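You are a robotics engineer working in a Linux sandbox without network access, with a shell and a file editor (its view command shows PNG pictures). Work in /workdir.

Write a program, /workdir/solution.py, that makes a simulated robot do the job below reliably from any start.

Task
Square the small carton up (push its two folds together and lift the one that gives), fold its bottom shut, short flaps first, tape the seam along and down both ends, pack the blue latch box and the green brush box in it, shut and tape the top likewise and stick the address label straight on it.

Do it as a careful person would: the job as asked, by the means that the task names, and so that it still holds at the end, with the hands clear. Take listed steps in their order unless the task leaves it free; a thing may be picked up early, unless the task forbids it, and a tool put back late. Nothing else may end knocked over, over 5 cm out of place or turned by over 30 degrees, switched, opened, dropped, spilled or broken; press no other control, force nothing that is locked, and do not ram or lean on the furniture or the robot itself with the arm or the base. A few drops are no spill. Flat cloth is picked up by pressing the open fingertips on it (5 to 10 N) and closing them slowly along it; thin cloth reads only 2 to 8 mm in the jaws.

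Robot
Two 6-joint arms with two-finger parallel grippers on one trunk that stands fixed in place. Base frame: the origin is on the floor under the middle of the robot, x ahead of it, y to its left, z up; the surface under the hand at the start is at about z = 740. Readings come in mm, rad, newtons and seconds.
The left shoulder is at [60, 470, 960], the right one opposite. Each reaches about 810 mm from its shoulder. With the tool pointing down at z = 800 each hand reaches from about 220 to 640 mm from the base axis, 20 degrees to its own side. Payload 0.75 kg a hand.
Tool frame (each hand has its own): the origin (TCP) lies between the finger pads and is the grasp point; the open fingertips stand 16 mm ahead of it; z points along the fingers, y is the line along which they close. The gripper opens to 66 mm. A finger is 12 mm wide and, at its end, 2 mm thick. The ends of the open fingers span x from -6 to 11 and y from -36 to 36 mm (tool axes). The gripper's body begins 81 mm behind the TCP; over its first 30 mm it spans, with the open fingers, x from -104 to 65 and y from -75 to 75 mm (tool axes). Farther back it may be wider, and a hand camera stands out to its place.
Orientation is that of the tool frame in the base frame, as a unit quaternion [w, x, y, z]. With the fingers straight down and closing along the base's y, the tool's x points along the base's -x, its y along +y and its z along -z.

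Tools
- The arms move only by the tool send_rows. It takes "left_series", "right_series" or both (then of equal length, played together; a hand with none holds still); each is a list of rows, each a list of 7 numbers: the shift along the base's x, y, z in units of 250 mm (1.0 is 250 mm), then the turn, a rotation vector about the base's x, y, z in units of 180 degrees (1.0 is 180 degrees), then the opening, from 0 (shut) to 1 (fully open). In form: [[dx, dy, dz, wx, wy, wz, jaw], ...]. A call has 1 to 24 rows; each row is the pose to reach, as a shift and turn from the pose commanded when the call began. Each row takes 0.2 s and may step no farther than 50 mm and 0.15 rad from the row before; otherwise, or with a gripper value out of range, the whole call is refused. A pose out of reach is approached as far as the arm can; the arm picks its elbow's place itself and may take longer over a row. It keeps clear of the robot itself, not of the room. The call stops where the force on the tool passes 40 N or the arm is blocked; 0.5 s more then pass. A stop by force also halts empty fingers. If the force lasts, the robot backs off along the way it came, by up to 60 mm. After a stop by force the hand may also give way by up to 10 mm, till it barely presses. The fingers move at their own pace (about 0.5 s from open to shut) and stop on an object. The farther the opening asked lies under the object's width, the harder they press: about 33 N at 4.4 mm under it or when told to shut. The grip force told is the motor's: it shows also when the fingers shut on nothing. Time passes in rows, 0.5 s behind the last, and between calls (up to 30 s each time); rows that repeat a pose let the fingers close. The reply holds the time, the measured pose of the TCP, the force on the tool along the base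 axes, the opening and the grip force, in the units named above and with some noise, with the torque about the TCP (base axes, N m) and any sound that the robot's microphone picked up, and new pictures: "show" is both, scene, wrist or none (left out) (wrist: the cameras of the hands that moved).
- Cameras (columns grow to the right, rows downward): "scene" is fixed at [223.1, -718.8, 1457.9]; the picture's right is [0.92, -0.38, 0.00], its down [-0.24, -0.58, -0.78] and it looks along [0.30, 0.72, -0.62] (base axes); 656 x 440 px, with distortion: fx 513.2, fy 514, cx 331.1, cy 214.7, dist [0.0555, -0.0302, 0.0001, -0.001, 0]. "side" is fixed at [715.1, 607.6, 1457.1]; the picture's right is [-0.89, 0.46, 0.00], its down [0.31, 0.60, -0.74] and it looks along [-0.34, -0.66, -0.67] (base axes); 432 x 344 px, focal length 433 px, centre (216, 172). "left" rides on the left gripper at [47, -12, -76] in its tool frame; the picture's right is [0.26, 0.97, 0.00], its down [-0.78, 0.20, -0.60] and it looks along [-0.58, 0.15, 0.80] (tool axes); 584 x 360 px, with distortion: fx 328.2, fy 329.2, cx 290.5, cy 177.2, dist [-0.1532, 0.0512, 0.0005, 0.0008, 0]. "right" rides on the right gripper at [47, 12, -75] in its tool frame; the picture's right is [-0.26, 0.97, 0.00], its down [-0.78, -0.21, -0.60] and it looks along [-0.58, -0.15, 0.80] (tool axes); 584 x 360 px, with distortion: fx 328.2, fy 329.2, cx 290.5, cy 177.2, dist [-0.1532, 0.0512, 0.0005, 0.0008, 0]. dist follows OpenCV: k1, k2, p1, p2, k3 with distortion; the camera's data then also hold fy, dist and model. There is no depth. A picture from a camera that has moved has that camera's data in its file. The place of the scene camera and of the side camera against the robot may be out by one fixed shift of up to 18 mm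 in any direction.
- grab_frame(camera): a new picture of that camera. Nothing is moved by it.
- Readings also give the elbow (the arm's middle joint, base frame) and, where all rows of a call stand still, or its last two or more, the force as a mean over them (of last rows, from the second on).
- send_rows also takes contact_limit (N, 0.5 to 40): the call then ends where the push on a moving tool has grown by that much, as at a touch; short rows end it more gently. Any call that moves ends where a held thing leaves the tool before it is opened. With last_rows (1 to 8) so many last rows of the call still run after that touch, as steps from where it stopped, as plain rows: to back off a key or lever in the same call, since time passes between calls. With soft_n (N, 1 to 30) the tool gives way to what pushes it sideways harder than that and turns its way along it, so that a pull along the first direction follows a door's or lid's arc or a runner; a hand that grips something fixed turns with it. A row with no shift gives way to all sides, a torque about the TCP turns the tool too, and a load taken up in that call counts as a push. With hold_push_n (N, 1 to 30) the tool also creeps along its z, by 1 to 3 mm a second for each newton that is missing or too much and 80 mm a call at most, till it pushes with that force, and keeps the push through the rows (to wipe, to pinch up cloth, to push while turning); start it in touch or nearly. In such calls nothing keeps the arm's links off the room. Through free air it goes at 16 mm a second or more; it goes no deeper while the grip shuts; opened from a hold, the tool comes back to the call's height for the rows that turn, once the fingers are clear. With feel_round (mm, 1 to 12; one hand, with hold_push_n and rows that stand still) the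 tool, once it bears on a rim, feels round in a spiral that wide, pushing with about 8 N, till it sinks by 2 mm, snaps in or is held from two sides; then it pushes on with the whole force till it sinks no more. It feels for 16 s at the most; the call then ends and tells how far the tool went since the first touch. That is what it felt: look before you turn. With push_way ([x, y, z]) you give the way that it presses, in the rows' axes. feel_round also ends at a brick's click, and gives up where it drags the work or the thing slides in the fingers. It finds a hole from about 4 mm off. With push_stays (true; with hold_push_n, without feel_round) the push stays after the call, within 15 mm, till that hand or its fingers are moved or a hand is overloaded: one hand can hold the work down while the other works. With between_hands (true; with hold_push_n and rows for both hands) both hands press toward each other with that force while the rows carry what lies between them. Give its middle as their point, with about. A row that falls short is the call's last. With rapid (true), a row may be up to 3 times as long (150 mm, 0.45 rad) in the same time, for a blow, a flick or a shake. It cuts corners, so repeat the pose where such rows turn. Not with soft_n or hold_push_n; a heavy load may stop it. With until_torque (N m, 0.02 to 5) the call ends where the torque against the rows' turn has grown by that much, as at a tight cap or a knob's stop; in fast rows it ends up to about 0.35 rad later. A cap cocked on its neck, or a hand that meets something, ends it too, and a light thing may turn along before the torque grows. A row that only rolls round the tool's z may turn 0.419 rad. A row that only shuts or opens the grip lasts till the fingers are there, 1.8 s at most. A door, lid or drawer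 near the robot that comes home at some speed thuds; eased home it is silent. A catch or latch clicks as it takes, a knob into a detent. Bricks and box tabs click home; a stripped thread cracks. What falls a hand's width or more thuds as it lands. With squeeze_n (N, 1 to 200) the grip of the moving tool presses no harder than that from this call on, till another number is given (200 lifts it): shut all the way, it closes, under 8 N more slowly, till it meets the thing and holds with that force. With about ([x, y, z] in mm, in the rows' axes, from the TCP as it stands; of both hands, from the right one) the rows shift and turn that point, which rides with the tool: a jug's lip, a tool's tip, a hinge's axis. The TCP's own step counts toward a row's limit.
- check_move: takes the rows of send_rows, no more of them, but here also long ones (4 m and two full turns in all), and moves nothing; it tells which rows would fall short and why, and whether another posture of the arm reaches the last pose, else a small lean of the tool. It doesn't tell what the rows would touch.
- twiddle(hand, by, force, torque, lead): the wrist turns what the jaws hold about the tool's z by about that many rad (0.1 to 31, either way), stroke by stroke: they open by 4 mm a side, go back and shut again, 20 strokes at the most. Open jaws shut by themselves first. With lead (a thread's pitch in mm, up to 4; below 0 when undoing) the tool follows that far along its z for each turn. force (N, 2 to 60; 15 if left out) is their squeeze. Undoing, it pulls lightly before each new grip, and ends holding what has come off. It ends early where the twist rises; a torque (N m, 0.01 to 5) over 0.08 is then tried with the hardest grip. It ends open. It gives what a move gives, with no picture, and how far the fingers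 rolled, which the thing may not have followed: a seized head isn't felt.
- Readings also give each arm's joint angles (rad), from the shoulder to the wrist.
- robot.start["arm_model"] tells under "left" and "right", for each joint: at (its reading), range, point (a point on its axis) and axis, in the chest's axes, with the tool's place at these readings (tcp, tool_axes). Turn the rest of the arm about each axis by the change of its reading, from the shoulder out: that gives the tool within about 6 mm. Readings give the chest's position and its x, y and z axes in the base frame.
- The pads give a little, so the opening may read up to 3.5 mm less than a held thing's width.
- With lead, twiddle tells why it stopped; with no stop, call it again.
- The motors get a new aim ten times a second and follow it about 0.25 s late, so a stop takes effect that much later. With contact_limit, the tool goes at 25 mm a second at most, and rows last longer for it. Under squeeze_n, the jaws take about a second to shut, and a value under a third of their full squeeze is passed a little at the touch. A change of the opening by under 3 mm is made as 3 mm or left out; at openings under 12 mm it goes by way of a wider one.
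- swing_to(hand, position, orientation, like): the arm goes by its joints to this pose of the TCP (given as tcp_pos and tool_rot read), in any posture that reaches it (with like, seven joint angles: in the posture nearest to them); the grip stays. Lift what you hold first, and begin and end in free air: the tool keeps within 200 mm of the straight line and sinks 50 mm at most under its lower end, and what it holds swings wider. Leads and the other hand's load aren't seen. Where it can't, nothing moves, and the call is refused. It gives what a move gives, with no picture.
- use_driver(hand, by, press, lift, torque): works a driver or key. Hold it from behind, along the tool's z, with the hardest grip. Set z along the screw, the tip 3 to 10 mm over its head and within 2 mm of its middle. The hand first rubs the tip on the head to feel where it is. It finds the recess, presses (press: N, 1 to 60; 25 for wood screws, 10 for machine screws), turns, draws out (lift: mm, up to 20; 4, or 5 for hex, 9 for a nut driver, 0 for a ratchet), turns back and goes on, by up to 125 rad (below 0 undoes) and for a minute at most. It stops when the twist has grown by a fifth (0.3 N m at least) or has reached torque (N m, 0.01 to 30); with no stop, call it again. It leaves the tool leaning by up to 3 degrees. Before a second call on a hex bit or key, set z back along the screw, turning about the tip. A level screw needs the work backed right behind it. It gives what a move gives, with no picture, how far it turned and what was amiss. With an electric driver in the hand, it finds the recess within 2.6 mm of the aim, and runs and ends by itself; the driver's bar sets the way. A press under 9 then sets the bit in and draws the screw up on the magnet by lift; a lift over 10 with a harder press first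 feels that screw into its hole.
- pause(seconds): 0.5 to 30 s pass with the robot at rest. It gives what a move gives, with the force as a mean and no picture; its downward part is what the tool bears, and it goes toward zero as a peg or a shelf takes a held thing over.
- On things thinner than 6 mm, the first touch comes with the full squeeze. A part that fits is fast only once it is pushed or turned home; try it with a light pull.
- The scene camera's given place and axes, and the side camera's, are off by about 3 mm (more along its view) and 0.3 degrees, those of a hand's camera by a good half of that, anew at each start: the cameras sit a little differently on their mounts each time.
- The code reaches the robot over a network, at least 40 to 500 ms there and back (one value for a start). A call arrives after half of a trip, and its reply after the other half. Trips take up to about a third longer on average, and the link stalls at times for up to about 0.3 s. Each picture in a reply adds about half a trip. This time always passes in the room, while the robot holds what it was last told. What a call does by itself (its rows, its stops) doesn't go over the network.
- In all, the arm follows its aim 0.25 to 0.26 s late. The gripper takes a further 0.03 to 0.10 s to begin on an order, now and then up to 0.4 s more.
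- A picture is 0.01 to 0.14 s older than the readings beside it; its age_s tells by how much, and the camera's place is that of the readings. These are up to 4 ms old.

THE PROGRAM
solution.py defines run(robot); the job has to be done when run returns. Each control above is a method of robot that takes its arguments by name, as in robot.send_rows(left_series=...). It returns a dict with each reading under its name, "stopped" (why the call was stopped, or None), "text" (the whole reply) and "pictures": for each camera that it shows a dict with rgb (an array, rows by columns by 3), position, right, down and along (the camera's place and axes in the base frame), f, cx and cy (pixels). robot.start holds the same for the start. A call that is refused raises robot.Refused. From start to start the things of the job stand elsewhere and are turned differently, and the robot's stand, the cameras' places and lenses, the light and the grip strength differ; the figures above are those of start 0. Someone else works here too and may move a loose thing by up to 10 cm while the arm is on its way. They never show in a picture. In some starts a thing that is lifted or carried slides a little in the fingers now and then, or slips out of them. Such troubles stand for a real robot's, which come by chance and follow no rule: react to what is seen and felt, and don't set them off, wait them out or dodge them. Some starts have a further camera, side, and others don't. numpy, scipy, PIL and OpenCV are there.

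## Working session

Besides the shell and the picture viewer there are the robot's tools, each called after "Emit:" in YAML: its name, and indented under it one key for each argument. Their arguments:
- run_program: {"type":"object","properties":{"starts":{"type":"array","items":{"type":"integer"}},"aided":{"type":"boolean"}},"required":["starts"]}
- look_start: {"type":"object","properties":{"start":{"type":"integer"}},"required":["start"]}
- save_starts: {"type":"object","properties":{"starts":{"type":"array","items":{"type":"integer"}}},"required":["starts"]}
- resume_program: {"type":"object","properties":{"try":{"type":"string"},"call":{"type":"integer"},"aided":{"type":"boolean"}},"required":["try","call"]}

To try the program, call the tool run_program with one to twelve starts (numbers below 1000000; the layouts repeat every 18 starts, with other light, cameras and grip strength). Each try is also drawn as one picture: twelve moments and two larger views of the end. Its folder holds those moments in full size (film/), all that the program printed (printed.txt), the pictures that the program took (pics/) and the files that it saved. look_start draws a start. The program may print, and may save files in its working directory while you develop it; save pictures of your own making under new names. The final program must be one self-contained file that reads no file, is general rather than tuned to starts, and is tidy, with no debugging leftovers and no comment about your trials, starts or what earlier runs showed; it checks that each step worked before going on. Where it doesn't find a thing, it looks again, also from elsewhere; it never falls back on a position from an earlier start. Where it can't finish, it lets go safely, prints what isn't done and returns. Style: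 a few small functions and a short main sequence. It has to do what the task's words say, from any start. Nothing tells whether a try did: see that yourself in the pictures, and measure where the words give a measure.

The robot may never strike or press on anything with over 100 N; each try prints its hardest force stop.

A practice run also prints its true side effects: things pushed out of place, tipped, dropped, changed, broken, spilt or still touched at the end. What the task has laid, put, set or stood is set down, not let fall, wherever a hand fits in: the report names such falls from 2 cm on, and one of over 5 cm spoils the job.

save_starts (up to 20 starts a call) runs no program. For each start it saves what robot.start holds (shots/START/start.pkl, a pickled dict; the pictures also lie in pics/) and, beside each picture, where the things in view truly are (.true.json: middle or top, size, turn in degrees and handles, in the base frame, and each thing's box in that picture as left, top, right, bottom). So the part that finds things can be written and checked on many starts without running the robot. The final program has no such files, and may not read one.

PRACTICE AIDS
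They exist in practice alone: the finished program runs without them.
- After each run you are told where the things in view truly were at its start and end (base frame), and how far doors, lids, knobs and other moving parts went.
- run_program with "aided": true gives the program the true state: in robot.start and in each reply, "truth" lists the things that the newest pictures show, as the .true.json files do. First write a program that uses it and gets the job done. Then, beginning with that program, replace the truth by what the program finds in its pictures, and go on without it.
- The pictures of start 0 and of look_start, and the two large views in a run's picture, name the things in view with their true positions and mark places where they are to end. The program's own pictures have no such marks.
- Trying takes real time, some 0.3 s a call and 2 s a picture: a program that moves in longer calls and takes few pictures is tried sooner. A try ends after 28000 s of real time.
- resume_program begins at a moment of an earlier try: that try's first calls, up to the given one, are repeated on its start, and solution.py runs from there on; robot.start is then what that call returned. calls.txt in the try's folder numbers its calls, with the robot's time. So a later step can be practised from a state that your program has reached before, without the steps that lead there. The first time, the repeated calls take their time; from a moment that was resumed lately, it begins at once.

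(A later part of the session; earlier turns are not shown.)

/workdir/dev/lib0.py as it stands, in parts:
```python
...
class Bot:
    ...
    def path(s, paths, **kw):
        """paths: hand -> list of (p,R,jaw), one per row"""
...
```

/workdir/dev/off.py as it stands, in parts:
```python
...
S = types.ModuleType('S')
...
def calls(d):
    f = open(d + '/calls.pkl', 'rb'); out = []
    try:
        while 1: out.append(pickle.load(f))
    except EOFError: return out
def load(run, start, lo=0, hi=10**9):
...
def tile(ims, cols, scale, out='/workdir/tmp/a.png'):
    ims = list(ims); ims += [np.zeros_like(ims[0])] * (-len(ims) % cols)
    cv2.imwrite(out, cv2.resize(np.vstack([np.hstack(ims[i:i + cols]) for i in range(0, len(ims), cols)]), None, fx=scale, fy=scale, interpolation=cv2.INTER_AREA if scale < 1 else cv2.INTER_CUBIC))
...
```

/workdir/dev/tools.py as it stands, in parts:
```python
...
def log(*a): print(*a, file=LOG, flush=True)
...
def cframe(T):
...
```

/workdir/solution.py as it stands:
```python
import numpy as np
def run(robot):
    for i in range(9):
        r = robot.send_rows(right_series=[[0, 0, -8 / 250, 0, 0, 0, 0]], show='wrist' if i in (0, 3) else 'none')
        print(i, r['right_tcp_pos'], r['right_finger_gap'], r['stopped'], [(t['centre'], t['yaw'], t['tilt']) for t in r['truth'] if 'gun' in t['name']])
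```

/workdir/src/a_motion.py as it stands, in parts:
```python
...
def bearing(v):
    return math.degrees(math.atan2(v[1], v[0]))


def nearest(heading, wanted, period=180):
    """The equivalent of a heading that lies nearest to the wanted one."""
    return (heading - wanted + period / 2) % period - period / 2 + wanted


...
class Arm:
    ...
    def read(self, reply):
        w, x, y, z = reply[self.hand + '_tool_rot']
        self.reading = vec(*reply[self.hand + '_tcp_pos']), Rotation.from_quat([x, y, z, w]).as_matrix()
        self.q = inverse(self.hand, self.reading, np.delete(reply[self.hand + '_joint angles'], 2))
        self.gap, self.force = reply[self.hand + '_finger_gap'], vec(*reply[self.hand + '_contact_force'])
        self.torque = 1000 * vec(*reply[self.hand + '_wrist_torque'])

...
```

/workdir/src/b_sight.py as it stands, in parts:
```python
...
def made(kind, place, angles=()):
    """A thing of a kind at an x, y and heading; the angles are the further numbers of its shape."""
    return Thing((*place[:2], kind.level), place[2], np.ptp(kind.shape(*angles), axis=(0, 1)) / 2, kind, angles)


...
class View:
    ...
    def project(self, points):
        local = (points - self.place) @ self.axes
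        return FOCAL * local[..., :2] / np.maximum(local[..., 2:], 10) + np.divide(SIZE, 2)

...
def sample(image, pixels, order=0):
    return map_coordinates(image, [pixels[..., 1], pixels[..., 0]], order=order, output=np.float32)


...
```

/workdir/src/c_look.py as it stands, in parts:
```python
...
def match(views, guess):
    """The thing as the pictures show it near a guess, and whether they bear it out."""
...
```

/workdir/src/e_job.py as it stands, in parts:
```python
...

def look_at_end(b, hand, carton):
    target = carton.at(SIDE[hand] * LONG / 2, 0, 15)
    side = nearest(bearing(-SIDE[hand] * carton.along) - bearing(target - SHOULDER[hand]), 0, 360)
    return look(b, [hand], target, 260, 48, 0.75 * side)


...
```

```bash
cd /workdir; cat dev/fake.py; cat dev/off.py; cat dev/gunlog.py
```

```text
"""A perfect robot for dry runs."""
import sys, os, pickle, importlib.util, numpy as np
from scipy.spatial.transform import Rotation
sys.path.insert(0, '/workdir/dev'); os.chdir('/workdir/tmp')
from layouts import layout
spec = importlib.util.spec_from_file_location('sol', '/workdir/solution.py'); S = importlib.util.module_from_spec(spec); spec.loader.exec_module(S); S.DRY = True
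import traceback; JOBLINE = open('/workdir/solution.py').read().split('def take_box')[0].count('\n')
def links(h, q):
    s = -S.SIDE[h]; e = S.SHOULDER[h] + S.rz(s * q[0]) @ S.ry(q[1]) @ S.vec(60, 0, 300); p, R = S.forward(h, q); w = p - 200 * R[:, 2]
    return np.linspace(e, w, 8)
class Fake:
    class Refused(Exception): pass
    def __init__(s, n, truth=None, verbose=False):
        s.start = pickle.load(open('/workdir/shots/%d/start.pkl' % n, 'rb')); s.t = s.n = 0; s.verbose = verbose; s.W = {}; s.tag = ''; s.extra = None
        s.truth = list((truth or layout(n)).values()); s.told, s.q, s.jaw = {}, {}, {}
        for h in S.HANDS:
            a = S.Arm(h, s.start); s.told[h], s.q[h], s.jaw[h] = a.told, a.q - S.droop(h, a.q), 1.
        s.start = dict(s.start, truth=s.truth)
    def reply(s):
        r = dict(time_s=s.t, stopped=None, text='', pictures={}, truth=s.truth)
        for h in S.HANDS:
            q = s.q[h] + S.droop(h, s.q[h]); p, R = S.forward(h, q); x, y, z, w = Rotation.from_matrix(R).as_quat()
            r.update({h + '_tcp_pos': list(p), h + '_tool_rot': [w, x, y, z], h + '_joint angles': list(np.insert(q, 2, 0)), h + '_finger_gap': 66 * s.jaw[h], h + '_contact_force': [0, 0, 0], h + '_wrist_torque': [0, 0, 0]})
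        return r
    def warn(s, key, v):
        if v > 0: key = s.tag + ':' + [f.name + str(f.lineno) for f in traceback.extract_stack() if 'solution' in f.filename and f.lineno > JOBLINE and f.name not in ('f', 'g', 'roll', '<lambda>')][-1] + ':' + key; s.W[key] = max(s.W.get(key, 0), round(float(v)))
    def send_rows(s, left_series=None, right_series=None, **k):
        s.n += 1; ser = {h: r for h, r in (('left', left_series), ('right', right_series)) if r}; base = dict(s.told)
        n = len(next(iter(ser.values()))); assert n <= 24
        for i in range(n):
            for h, rows in ser.items():
                r = np.array(rows[i]); p, R = base[h][0] + 250 * r[:3], S.turn(r[3:6] * np.pi) @ base[h][1]; assert 0 <= r[6] <= 1
                assert np.linalg.norm(p - s.told[h][0]) <= 50.01 and np.linalg.norm(S.rotvec(R @ s.told[h][1].T)) <= .1501
                q = S.inverse(h, (p, R), s.q[h]); s.warn(h[0] + 'jump', np.degrees(np.abs(q - s.q[h]).max()) - 28)
                s.told[h], s.q[h], s.jaw[h] = (p, R), q, r[6]
                s.warn(h[0] + 'reach', np.linalg.norm(p - S.HAND * R[:, 2] - S.SHOULDER[h]) - 601)
                for j in range(6): s.warn('%sq%d' % (h[0], j + 1), np.degrees(max(S.LOW[j] - q[j], q[j] - S.HIGH[j])) + 1)
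                s.warn(h[0] + 'sing', 8 - np.degrees(q[4]))
            P = {h: S.hull(S.forward(h, s.q[h] + S.droop(h, s.q[h])), 66 * s.jaw[h]) for h in S.HANDS}; L = {h: links(h, s.q[h]) for h in S.HANDS}
            D = lambda a, b: np.linalg.norm(a[:, None] - b[None], axis=2).min()
            s.warn('hands', 18 - D(P['left'], P['right'])); s.warn('links', 50 - min(D(P['left'], L['right']), D(L['left'], P['right']), D(L['left'], L['right']) - 30))
            for h in ser: s.warn(h[0] + 'plinth', 8 - S.PLINTH.distance(P[h])); s.warn(h[0] + 'table', 748 - P[h][16:, 2].min())
            if s.extra: s.extra(s, P, ser)
        s.t += .2 * n + .9
        if s.verbose: print('#%d' % s.n, s.tag, *['%s%s' % (h[0], np.degrees(s.q[h]).round().astype(int)) for h in ser])
        return s.reply()
    def grab_frame(s, camera): s.n += 1; return dict(text='', pictures={}, truth=s.truth)
    def pause(s, seconds): s.n += 1; s.t += seconds; return s.reply()
from scene import scene
S.check = lambda *a: None; S.snap = lambda b, h: None; S.match = S.recognise = lambda v, g: (g, True); S.agreement = lambda *a: (1, 999)
Fake.heard = 'heard: rip, snap'
_reply = Fake.reply
Fake.reply = lambda s: dict(_reply(s), text='heard: rip' + (', snap' if s.n % 3 == 0 else ''))
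def extra(s, P, ser):
    b = S.B0
    for h in ser:
        pose = S.forward(h, s.q[h] + S.droop(h, s.q[h])); L = pose[0] + b.arm[h].load @ pose[1].T; pts = np.vstack([P[h], L])
        for k, t in b.things.items():
            if k in ('carton', 'plinth', 'label') or k == 'tape gun' and s.tag in ('6', '12') or k == 'feeder' and s.tag == '13' and b.arm[h].pose[0][2] < 850 and t.distance(b.arm[h].pose[0]) < 40: continue
            s.warn(h[0] + ' ' + k, 5 - t.distance(pts if k not in ('blue box', 'green box', 'tape gun') or s.tag not in {'blue box': ('1', '9', '10'), 'green box': ('1', '9', '10'), 'tape gun': ('6', '12')}[k] else np.vstack([P[h][16:], L])))
if __name__ == '__main__':
    spy = S.spy
    for n in map(int, sys.argv[1].split(',')):
        f = Fake(n, verbose=len(sys.argv) > 2); f.extra = extra
        S.JOB = (('find', lambda b: (scene(S, b, n), b.home(*S.HANDS))),) + S.JOB[1:]; S.RESUME = None
        S.HOLD=3; S.run(f); S.spy = lambda: None; b = S.B0
        print(n, '%d s, %d calls' % (f.t, f.n), 'W', b.work.place, 'P', b.packing.place[:2], ' '.join('%s=%d' % kv for kv in f.W.items()))
"""offline loading of views"""
import sys, glob, pickle, json, types, time
import numpy as np, cv2
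S = types.ModuleType('S')
for f in sorted(glob.glob('/workdir/src/[a-d]_*.py')): exec(compile(open(f).read(), f, 'exec'), S.__dict__)
np.set_printoptions(precision=1, suppress=True, linewidth=200)
def calls(d):
    f = open(d + '/calls.pkl', 'rb'); out = []
    try:
        while 1: out.append(pickle.load(f))
    except EOFError: return out
def load(run, start, lo=0, hi=10**9):
    d = '/workdir/runs/%03d_start%d' % (run, start) if isinstance(run, int) else run; C = calls(d)
    st = pickle.load(open('/workdir/shots/%d/start.pkl' % start, 'rb')) if 'left' not in C[0][2].get('pictures', {}) else C[0][2]
    arms = {h: S.Arm(h, st) for h in S.HANDS}; views = []; truth = {}
    marks = sorted(glob.glob(d + '/mark_*.pkl')) or sorted(glob.glob('/workdir/runs/*_start%d/mark_1.pkl' % start))
    if marks:
        for h in S.HANDS: arms[h].lens = pickle.load(open(marks[-1], 'rb'))['arms'][h]['lens']
    files = {h: [f for f in sorted(glob.glob(d + '/pics/*_%s.png' % h))] for h in S.HANDS}
    pos = {f: json.load(open(f[:-4] + '.json'))['position'] for h in files for f in files[h]}
    for i, (n, k, r, x) in enumerate(C):
        truth.update({t['name']: t for t in r.get('truth', [])})
        if 'left_tcp_pos' in r:
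            for a in arms.values(): a.read(r)
        if n == 'grab_frame' and k['camera'] in S.HANDS:
            h = k['camera']; p = dict(r['pictures'][h]); f = [f for f in files[h] if np.allclose(pos[f], p['position'], atol=.11)][0]; files[h].remove(f)
            num = x['n'] if x else i
            if not lo <= num <= hi: continue
            if x: arms[h].offset, arms[h].askew = x['cal'][h]
            p['rgb'] = cv2.imread(f)[:, :, ::-1]; v = S.View(arms[h], p); v.who, v.file, v.picture, v.n, v.truth = x and [w[0] for w in x['who']], f, p, num, dict(truth); views.append(v)
    return arms, views, truth
PAL = dict(table=(150, 110, 70), grey=(70, 70, 70), tan=(110, 160, 200), blue=(255, 0, 0), green=(0, 200, 0), yellow=(0, 255, 255), orange=(0, 120, 255), white=(255, 255, 255))
def classes(v):
    im = np.uint8(v.rgb[:, :, ::-1] * .96).copy()
    for n, c in PAL.items(): im[v.shows[n]] = c
    return im
def tile(ims, cols, scale, out='/workdir/tmp/a.png'):
    ims = list(ims); ims += [np.zeros_like(ims[0])] * (-len(ims) % cols)
    cv2.imwrite(out, cv2.resize(np.vstack([np.hstack(ims[i:i + cols]) for i in range(0, len(ims), cols)]), None, fx=scale, fy=scale, interpolation=cv2.INTER_AREA if scale < 1 else cv2.INTER_CUBIC))
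def overlay(v, *solids, gamma=.7):
    im = np.uint8(255 * (v.rgb[:, :, ::-1] / 264) ** gamma).copy()
    for s in solids: cv2.drawContours(im, cv2.findContours(v.draw(s), cv2.RETR_LIST, cv2.CHAIN_APPROX_NONE)[0], -1, (0, 0, 255), 1)
    return im
# gunlog.py run start lo hi : true gun pose against the hand and the carton
import sys; sys.path.insert(0,'/workdir/dev')
from off import *
import math
from scipy.optimize import least_squares
from scipy.spatial.transform import Rotation
src=open('/workdir/dev/tools.py').read(); i=src.index('def cframe'); j=src.index('def state'); exec(src[i:j], S.__dict__)
def gun_axes(t, G0):
    a=np.subtract(t['centre'],t['handles'][0])
    def res(x):
        G=S.turn(x)@G0; u=G[:,0]; h=math.hypot(u[0],u[1])
        return np.r_[(G@[93.5,17,0]-a)/0.6, (math.degrees(math.acos(np.clip(G[2,2],-1,1)))-t['tilt'])/0.4, h*((S.bearing(u)-t['yaw']+180)%360-180)/0.5, x/0.5]
    r=least_squares(res,np.zeros(3)); G=S.turn(r.x)@G0
    return np.array(t['centre'])-G@[-141.5,50.5,0],G,r.cost
if __name__=='__main__':
  run,start,lo,hi=map(int,sys.argv[1:5]); d='/workdir/runs/%03d_start%d'%(run,start); C=calls(d); T={}
  arm=S.Arm('right',pickle.load(open('/workdir/shots/%d/start.pkl'%start,'rb')) if 'left' not in C[0][2].get('pictures',{}) else C[0][2])
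  for n,k,r,x in C:
    T.update({t['name']:t for t in r.get('truth',[])})
    if not x or not lo<=x['n']<=hi or 'right_tcp_pos' not in r or n!='send_rows' or 'right_series' not in k: continue
    t={t['name']:t for t in r.get('truth',[])}.get('yellow tape gun')
    if not t: continue
    arm.read(r); arm.offset=x['cal']['right'][0]; p,R=arm.pose; G0=R@S.GRIP[1].T
    o,G,cost=gun_axes(t,G0); rel=np.degrees(S.rotvec(G0.T@G)); tcp=G.T@(p-o)
    c,Rc=S.cframe({k:v for k,v in T.items()}); h=S.nearest(S.bearing(Rc[:,0]),135); cart=S.Thing(c,h)
    l=cart.local(o)-(0,0,S.TOP); u,w=cart.axes@G[:,0],cart.axes@G[:,2]
    print('#%d %-12s roller(%4.0f %3.0f %4.0f) pitch %5.1f axle yaw %5.1f tilt %5.1f | in grip rot%s tcp%s F%s g%.1f %s'%(x['n'],x['who'][-2][0] if x['who'][-2][0]!='play' else [w[0] for w in x['who'] if w[0] not in('play','move','g','f','roll','run')][-1],*l,math.degrees(math.atan2(-u[2],-u[0])),math.degrees(math.asin(w[0])),math.degrees(math.asin(w[2])),rel.round(0),tcp.round(0),(cart.axes@arm.force).round(0),arm.gap,r['text'].partition('heard')[2].partition('\n')[0][:30]))
```

```bash
cd /workdir; tail -12 runs/051_start13/log.txt | cut -c1-220; n=$(grep -n "" runs/051_start13/calls.txt | wc -l); echo $n; tail -8 runs/051_start13/calls.txt | cut -c1-260; python3 dev/gunlog.py 51 13 150 400 | awk 'NR%3==0' | cut -c1-150; ls runs/051_start13 | head -30; cat runs/051_start13/*.json 2>/dev/null | head -c 1500
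```

```text
#259 737s m roll:1397 R(199 78 1013) e(-1 -2 -5) F(-5 17 -1) g23 w88 b[96 96 90 90] t[0 0 0 ?] c(370 -112 866) h135 z-1
#260 740s m roll:1397 R(222 56 1038) e(1 -2 -5) F(-1 10 -2) g23 w88 b[96 95 90 90] t[0 0 0 ?] c(370 -112 866) h135 z-1
  #261 heard: snap
#261 742s m roll:1397 R(234 43 1049) e(0 -1 -5) F(-3 8 -2) g23 w88 b[96 95 90 90] t[0 0 0 ?] c(370 -112 866) h135 z-1
#262 745s m roll:1397 R(209 68 1052) e(-1 -2 -1) F(0 2 -4) g23 w88 b[96 95 90 90] t[0 0 0 ?] c(370 -112 866) h135 z-1
#263 747s m tape:1476 L(400 -67 942) e(0 0 -4) F(-2 2 -1) g0 w88 b[96 95 90 90] t[0 0 1 ?] c(371 -109 866) h135 z-1
#264 750s m tape:1477 L(471 46 1001) e(-1 1 -4) F(-4 3 -3) g66 w88 b[96 95 90 90] t[? 0 1 ?] c(371 -109 866) h135 z-1
#265 754s t tape:1478 L(309 369 993) e(-1 0 -7) F(0 0 0) g66 w88 b[96 95 90 90] t[? 0 1 1] c(370 -109 866) h135 z-1
#266 757s m put_gun_back:1385 R(209 68 1092) e(0 -2 0) F(1 -9 -9) g22 w88 b[96 95 90 90] t[? 0 1 1] c(370 -109 866) h135 z-1
#269 774s t put_gun_back:1386 R(408 -509 926) e(-1 -1 0) F(1 0 -4) g22 w88 b[96 ? 90 90] t[0 ? ? 1] c(371 -109 866) h135 z-1
  #270 STOP row 5 (right hand): the held thing left the tool; the commanded pose is now the
FAILED tape the bottom : the right hand has lost what it held
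271
264 750.3 s send_rows
265 754.7 s send_rows
266 757.9 s send_rows
267 763.5 s send_rows
268 768.9 s send_rows
269 774.3 s send_rows
270 776.5 s send_rows
271 776.9 s grab_frame
#212 send         roller(-444 -105 -152) pitch   0.0 axle yaw  -0.0 tilt  90.0 | in grip rot[  0. -42.   0.] tcp[-201.   27.   50.] F[-1.  0. -1.] g65
#215 send         roller(-444 -105 -152) pitch   0.0 axle yaw  -0.0 tilt  90.0 | in grip rot[ -0. -42.  -0.] tcp[-199.   28.   53.] F[-1.  1. -1.] g65
#218 grip         roller(-445 -104 -152) pitch   0.0 axle yaw  -0.0 tilt  90.0 | in grip rot[ -0. -42.   1.] tcp[-200.   30.   -1.] F[ 1. -1.  0.] g21
#221 grip         roller(-419 -145 -104) pitch  58.8 axle yaw -23.8 tilt  47.0 | in grip rot[1. 1. 1.] tcp[-202.   29.  -11.] F[ 0.  0. -5.] g21.8 
#224 send         roller(-161  -8  106) pitch 106.2 axle yaw  18.1 tilt   5.0 | in grip rot[-1.  1.  0.] tcp[-197.   39.    2.] F[  5.  -9. -12.] g21.
#234 send         roller(-145   7  -57) pitch 109.8 axle yaw  -1.0 tilt  -1.0 | in grip rot[-1.  1.  0.] tcp[-197.   36.    3.] F[ 2. -2. -6.] g21.8 
#238 send         roller(-120   7    3) pitch  97.7 axle yaw   2.3 tilt  -0.1 | in grip rot[2. 1. 6.] tcp[-198.   38.    4.] F[-8.  8. -1.] g22.8 
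#241 send         roller( -45   3    9) pitch  99.0 axle yaw  -0.2 tilt  -0.2 | in grip rot[-0.  0.  1.] tcp[-199.   37.    3.] F[ 1. -2.  0.] g21.8 :
#250 send         roller(  90   1    9) pitch  29.4 axle yaw   1.2 tilt  -0.0 | in grip rot[ 1. -0.  4.] tcp[-196.   39.   -1.] F[9. 7. 2.] g22.1 : ri
#253 send         roller( 115   2    8) pitch  31.2 axle yaw  -0.0 tilt   0.0 | in grip rot[0. 1. 3.] tcp[-197.   38.   -2.] F[-2. -2. -3.] g21.8 : ri
#256 send         roller( 126  -0  -26) pitch  30.6 axle yaw   0.4 tilt   1.0 | in grip rot[-0.  0.  1.] tcp[-198.   38.   -1.] F[-9. -6. -8.] g21.8 
#259 send         roller( 126  -3  -47) pitch  35.7 axle yaw   1.5 tilt   1.0 | in grip rot[ 0. -0. -5.] tcp[-199.   37.   -1.] F[16.  8. -1.] g22.8 
#262 send         roller( 173   2  -48) pitch  57.7 axle yaw  -1.6 tilt   1.0 | in grip rot[-2.  1. -5.] tcp[-200.   37.   -1.] F[ 1.  1. -4.] g22.8 
#268 send         roller(-346 -35  100) pitch  77.9 axle yaw   9.8 tilt  40.0 | in grip rot[-1.  1. -2.] tcp[-205.   32.  -11.] F[-6.  8.  2.] g21.8 
calls.pkl
calls.txt
film
film.png
log.txt
mark_1.pkl
mark_2.pkl
mark_3.pkl
mark_4.pkl
mark_5.pkl
mark_6.pkl
pics
printed.txt
solution.py
```

```bash
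cd /workdir; python3 dev/gunlog.py 51 13 264 272 | cut -c1-160; python3 - <<'E'
import sys; sys.path.insert(0,'/workdir/dev')
from off import *
C=calls('/workdir/runs/051_start13')
for n,k,r,x in C[-4:]:
    print(n, x['n'], r.get('text','')[:900].replace('\n',' | '))
    print([t for t in r.get('truth',[]) if 'gun' in t['name']])
print([t for t in C[0][2]['truth'] if 'gun' in t['name']])
E
cat runs/051_start13/printed.txt
```

```text
#266 send         roller( 172   2   -8) pitch  57.7 axle yaw  -2.7 tilt   1.0 | in grip rot[-3.  2. -5.] tcp[-201.   38.   -1.] F[-7. -5. -9.] g22.4 
#267 send         roller(   3  61   52) pitch  93.8 axle yaw  58.0 tilt   1.8 | in grip rot[-4.  1. -4.] tcp[-202.   40.   -5.] F[ 2. 11.  0.] g22.4 
#268 send         roller(-346 -35  100) pitch  77.9 axle yaw   9.8 tilt  40.0 | in grip rot[-1.  1. -2.] tcp[-205.   32.  -11.] F[-6.  8.  2.] g21.8 
#269 send         roller(-430 -145 -101) pitch  55.1 axle yaw -14.8 tilt  48.0 | in grip rot[-8. -0. -2.] tcp[-205.   31.  -12.] F[-0.  1. -4.] g21.8 
#270 send         roller(-425 -153 -152) pitch   0.0 axle yaw  -0.0 tilt  90.0 | in grip rot[ -9. -40.  25.] tcp[-123.   99.  144.] F[-1.  0.  0.] g0.0 
send_rows 268 time_s: 768.9 | left_tcp_pos: [300.6, 370.6, 1010.1] | left_tool_rot: [0.073, 0.203, 0.975, -0.056] | left_contact_force: [-0.2, -0.3, 0.5] | left_wrist_torque: [-0.01, -0.06, -0.03] | left_finger_gap: 65.7 | left_gripper_force: 0.0 | left_joint angles: [0.319, -0.417, 0.0, 2.161, 0.099, 1.241, -0.117] | left_elbow: [-4.0, 491.0, 1258.2] | right_tcp_pos: [448.6, -430.9, 1158.9] | right_tool_rot: [0.061, 0.911, 0.399, 0.087] | right_contact_force: [9.8, 1.3, 2.3] | right_wrist_torque: [-0.26, 0.28, 0.0] | right_finger_gap: 21.8 | right_gripper_force: 33.2 | right_joint angles: [0.134, 0.021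, 0.0, 1.225, -0.068, 1.693, 2.435] | right_elbow: [124.9, -461.0, 1258.9] | right joints allow a turn about the tool's z of: [0.524, -5.411] | chest position: [0.1, -0.2, 960.2] | chest axes: [[1.0, 0.0, -0.0001], [0.0, 1.0, 0.0001], [0.0001, -0.0001, 1.0]]
[{'name': 'yellow tape gun', 'centre': [474.0, -395.0, 1112.0], 'size': [307.0, 125.0, 58.0], 'yaw': 32.0, 'tilt': 50, 'foot_top_z': [966.0, 1258.0], 'handles': [[432.0, -440.0, 1184.0]]}]
send_rows 269 time_s: 774.3 | left_tcp_pos: [300.7, 370.6, 1010.0] | left_tool_rot: [0.072, 0.203, 0.975, -0.056] | left_contact_force: [0.5, 0.2, 0.0] | left_wrist_torque: [0.0, -0.02, -0.06] | left_finger_gap: 65.7 | left_gripper_force: 0.1 | left_joint angles: [0.319, -0.417, 0.0, 2.161, 0.099, 1.243, -0.117] | left_elbow: [-4.0, 491.0, 1258.2] | right_tcp_pos: [412.0, -505.5, 946.0] | right_tool_rot: [-0.019, 0.992, 0.071, 0.103] | right_contact_force: [0.8, 0.1, -3.5] | right_wrist_torque: [-0.15, 0.26, -0.01] | right_finger_gap: 21.8 | right_gripper_force: 32.8 | right_joint angles: [-0.147, -0.063, 0.0, 2.051, 0.101, 0.96, 2.801] | right_elbow: [100.2, -475.9, 1262.9] | right joints allow a turn about the tool's z of: [0.175, -5.76] | chest position: [0.1, -0.2, 960.2] | chest axes: [[1.0, 0.0, -0.0001], [0.0, 1.0, 0.0001], [0.0001, -0.0001, 1.0]]
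[{'name': 'yellow tape gun', 'centre': [455.0, -481.0, 906.0], 'size': [307.0, 125.0, 58.0], 'yaw': 8.0, 'tilt': 42, 'foot_top_z': [778.0, 1033.0], 'handles': [[389.0, -507.0, 970.0]]}]
send_rows 270 time_s: 776.5 | left_tcp_pos: [300.7, 370.6, 1010.0] | left_tool_rot: [0.072, 0.203, 0.975, -0.056] | left_contact_force: [-0.4, -0.1, 0.5] | left_wrist_torque: [-0.01, -0.05, 0.0] | left_finger_gap: 65.7 | left_gripper_force: 0.1 | left_joint angles: [0.319, -0.417, 0.0, 2.161, 0.099, 1.243, -0.117] | left_elbow: [-4.0, 491.0, 1258.2] | right_tcp_pos: [413.5, -505.5, 916.8] | right_tool_rot: [-0.019, 0.992, 0.066, 0.107] | right_contact_force: [1.2, -0.8, 0.4] | right_wrist_torque: [0.0, 0.07, 0.01] | right_finger_gap: 0.0 | right_gripper_force: 26.1 | right_joint angles: [-0.147, -0.016, 0.0, 2.107, 0.11, 0.852, 2.798] | right_elbow: [113.9, -478.1, 1260.8] | right joints allow a turn about the tool's z of: [0.175, -5.76] | chest position: [0.0, -0.1, 960.2] | chest axes: [[1.0, 0.0, 0.0], [0.0, 1.0, 0.0], [0.0, 0.0, 1.0]] | stopped in row 5 (right hand): the held thing left the tool; the commanded pose is now the measured o
[{'name': 'yellow tape gun', 'centre': [420.0, -559.0, 769.0], 'size': [307.0, 125.0, 58.0], 'yaw': 36.0, 'tilt': 0, 'foot_top_z': [740.0, 798.0], 'handles': [[354.0, -628.0, 769.0]]}]
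grab_frame 271 taken
[{'name': 'yellow tape gun', 'centre': [420.0, -559.0, 769.0], 'size': [307.0, 125.0, 58.0], 'yaw': 36.0, 'tilt': 0, 'foot_top_z': [740.0, 798.0], 'handles': [[354.0, -628.0, 769.0]]}]
[]
```

```bash
cd /workdir; cat > tmp/t2.py <<'E'
import sys; sys.path.insert(0,'/workdir/dev')
from off import *
src=open('/workdir/dev/tools.py').read(); i=src.index('def cframe'); j=src.index('def state'); 
from scipy.spatial.transform import Rotation
exec(src[i:j], S.__dict__)
ims=[]
for rs in sys.argv[1:]:
    run,start=map(int,rs.split(':'))
    arms,views,T=load(run,start,200)
    for k,v in enumerate(views):
        if 'look_at_end' not in v.who: continue
        prev=[w for w in views[:k] if 'locate' in w.who][-2:]
        c,R=S.cframe(v.truth); up=c[2]<830
        guess=S.made(S.UPRIGHT if up else S.INVERTED,(c[0],c[1],S.nearest(S.bearing(R[:,0]),135)),[90,90,90,90,90])
        carton,_=S.match(prev,guess); s=S.SIDE[v.arm.hand]
        u,a=np.meshgrid(np.arange(-40,90.),np.arange(-75,76.),indexing='ij')
        P=carton.centre+np.stack([s*(113.5+np.minimum(u,0)),a,S.TOP-np.maximum(u,0)],-1)@carton.axes
        px=v.project(P); rgb=np.stack([S.sample(v.rgb[...,i],px,1) for i in range(3)],-1)+1e-3; free=S.sample(np.float32(v.free),px)>0
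        t=np.log(rgb[...,0]/rgb[...,2]); out=''
        for lo,hi in ((-30,-10),(6,16),(16,28),(28,42),(70,85)):
            m=(u>=lo)&(u<hi)&free
            out+=' %+.2f'%(np.median(t[m&(abs(a)<15)])-np.median(t[m&(abs(a)>35)&(abs(a)<60)]))
        print(rs,v.arm.hand,'top' if up else 'bot',out,'wall rgb',np.median(rgb[(u>10)&(u<40)&(abs(a)>35)],axis=0),np.median(rgb[(u>20)&(u<40)&(abs(a)<15)],axis=0))
        ims.append(np.uint8(255*(np.clip(rgb[...,::-1]/264,0,1))**.6))
tile(ims,6,1.5)
E
python3 tmp/t2.py 51:17 51:0 51:8 51:5
```

```text
51:17 left bot  +0.81 -0.00 +0.06 +0.21 -0.00 wall rgb [27.6 21.8 12.1] [25.5 14.3  9.6]
51:17 right bot  +0.95 +0.29 +0.21 +0.17 -0.01 wall rgb [77.1 66.8 44.3] [82.5 63.2 38.8]
51:0 left bot  +0.81 +0.18 +0.14 +0.04 +0.02 wall rgb [22.4 22.4 15.1] [25.8 22.6 15.8]
51:0 right bot  +0.86 +0.16 +0.09 +0.05 -0.01 wall rgb [81.  67.6 45.7] [84.1 63.8 44. ]
51:0 left top  +0.81 +0.35 +0.17 -0.01 +0.01 wall rgb [24.9 25.9 18.7] [33.  30.4 23.2]
51:0 right top  +0.89 +0.38 +0.36 +0.37 +0.33 wall rgb [68.7 59.9 42.7] [71.5 53.  30.4]
51:8 left bot  +0.81 +0.11 +0.12 +0.09 +0.01 wall rgb [21.4 19.1 12.3] [22.7 17.2 11.6]
51:8 right bot  +0.94 +0.20 +0.15 +0.15 -0.01 wall rgb [69.7 58.5 39.1] [77.1 58.  37. ]
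51:5 left bot  +0.80 +0.04 +0.09 +0.14 +0.00 wall rgb [18.9 15.8 11.1] [17.3 11.5  9.3]
51:5 right bot  +0.88 +0.42 +0.33 +0.32 +0.00 wall rgb [86.1 74.8 50.6] [88.5 66.5 37.6]
```

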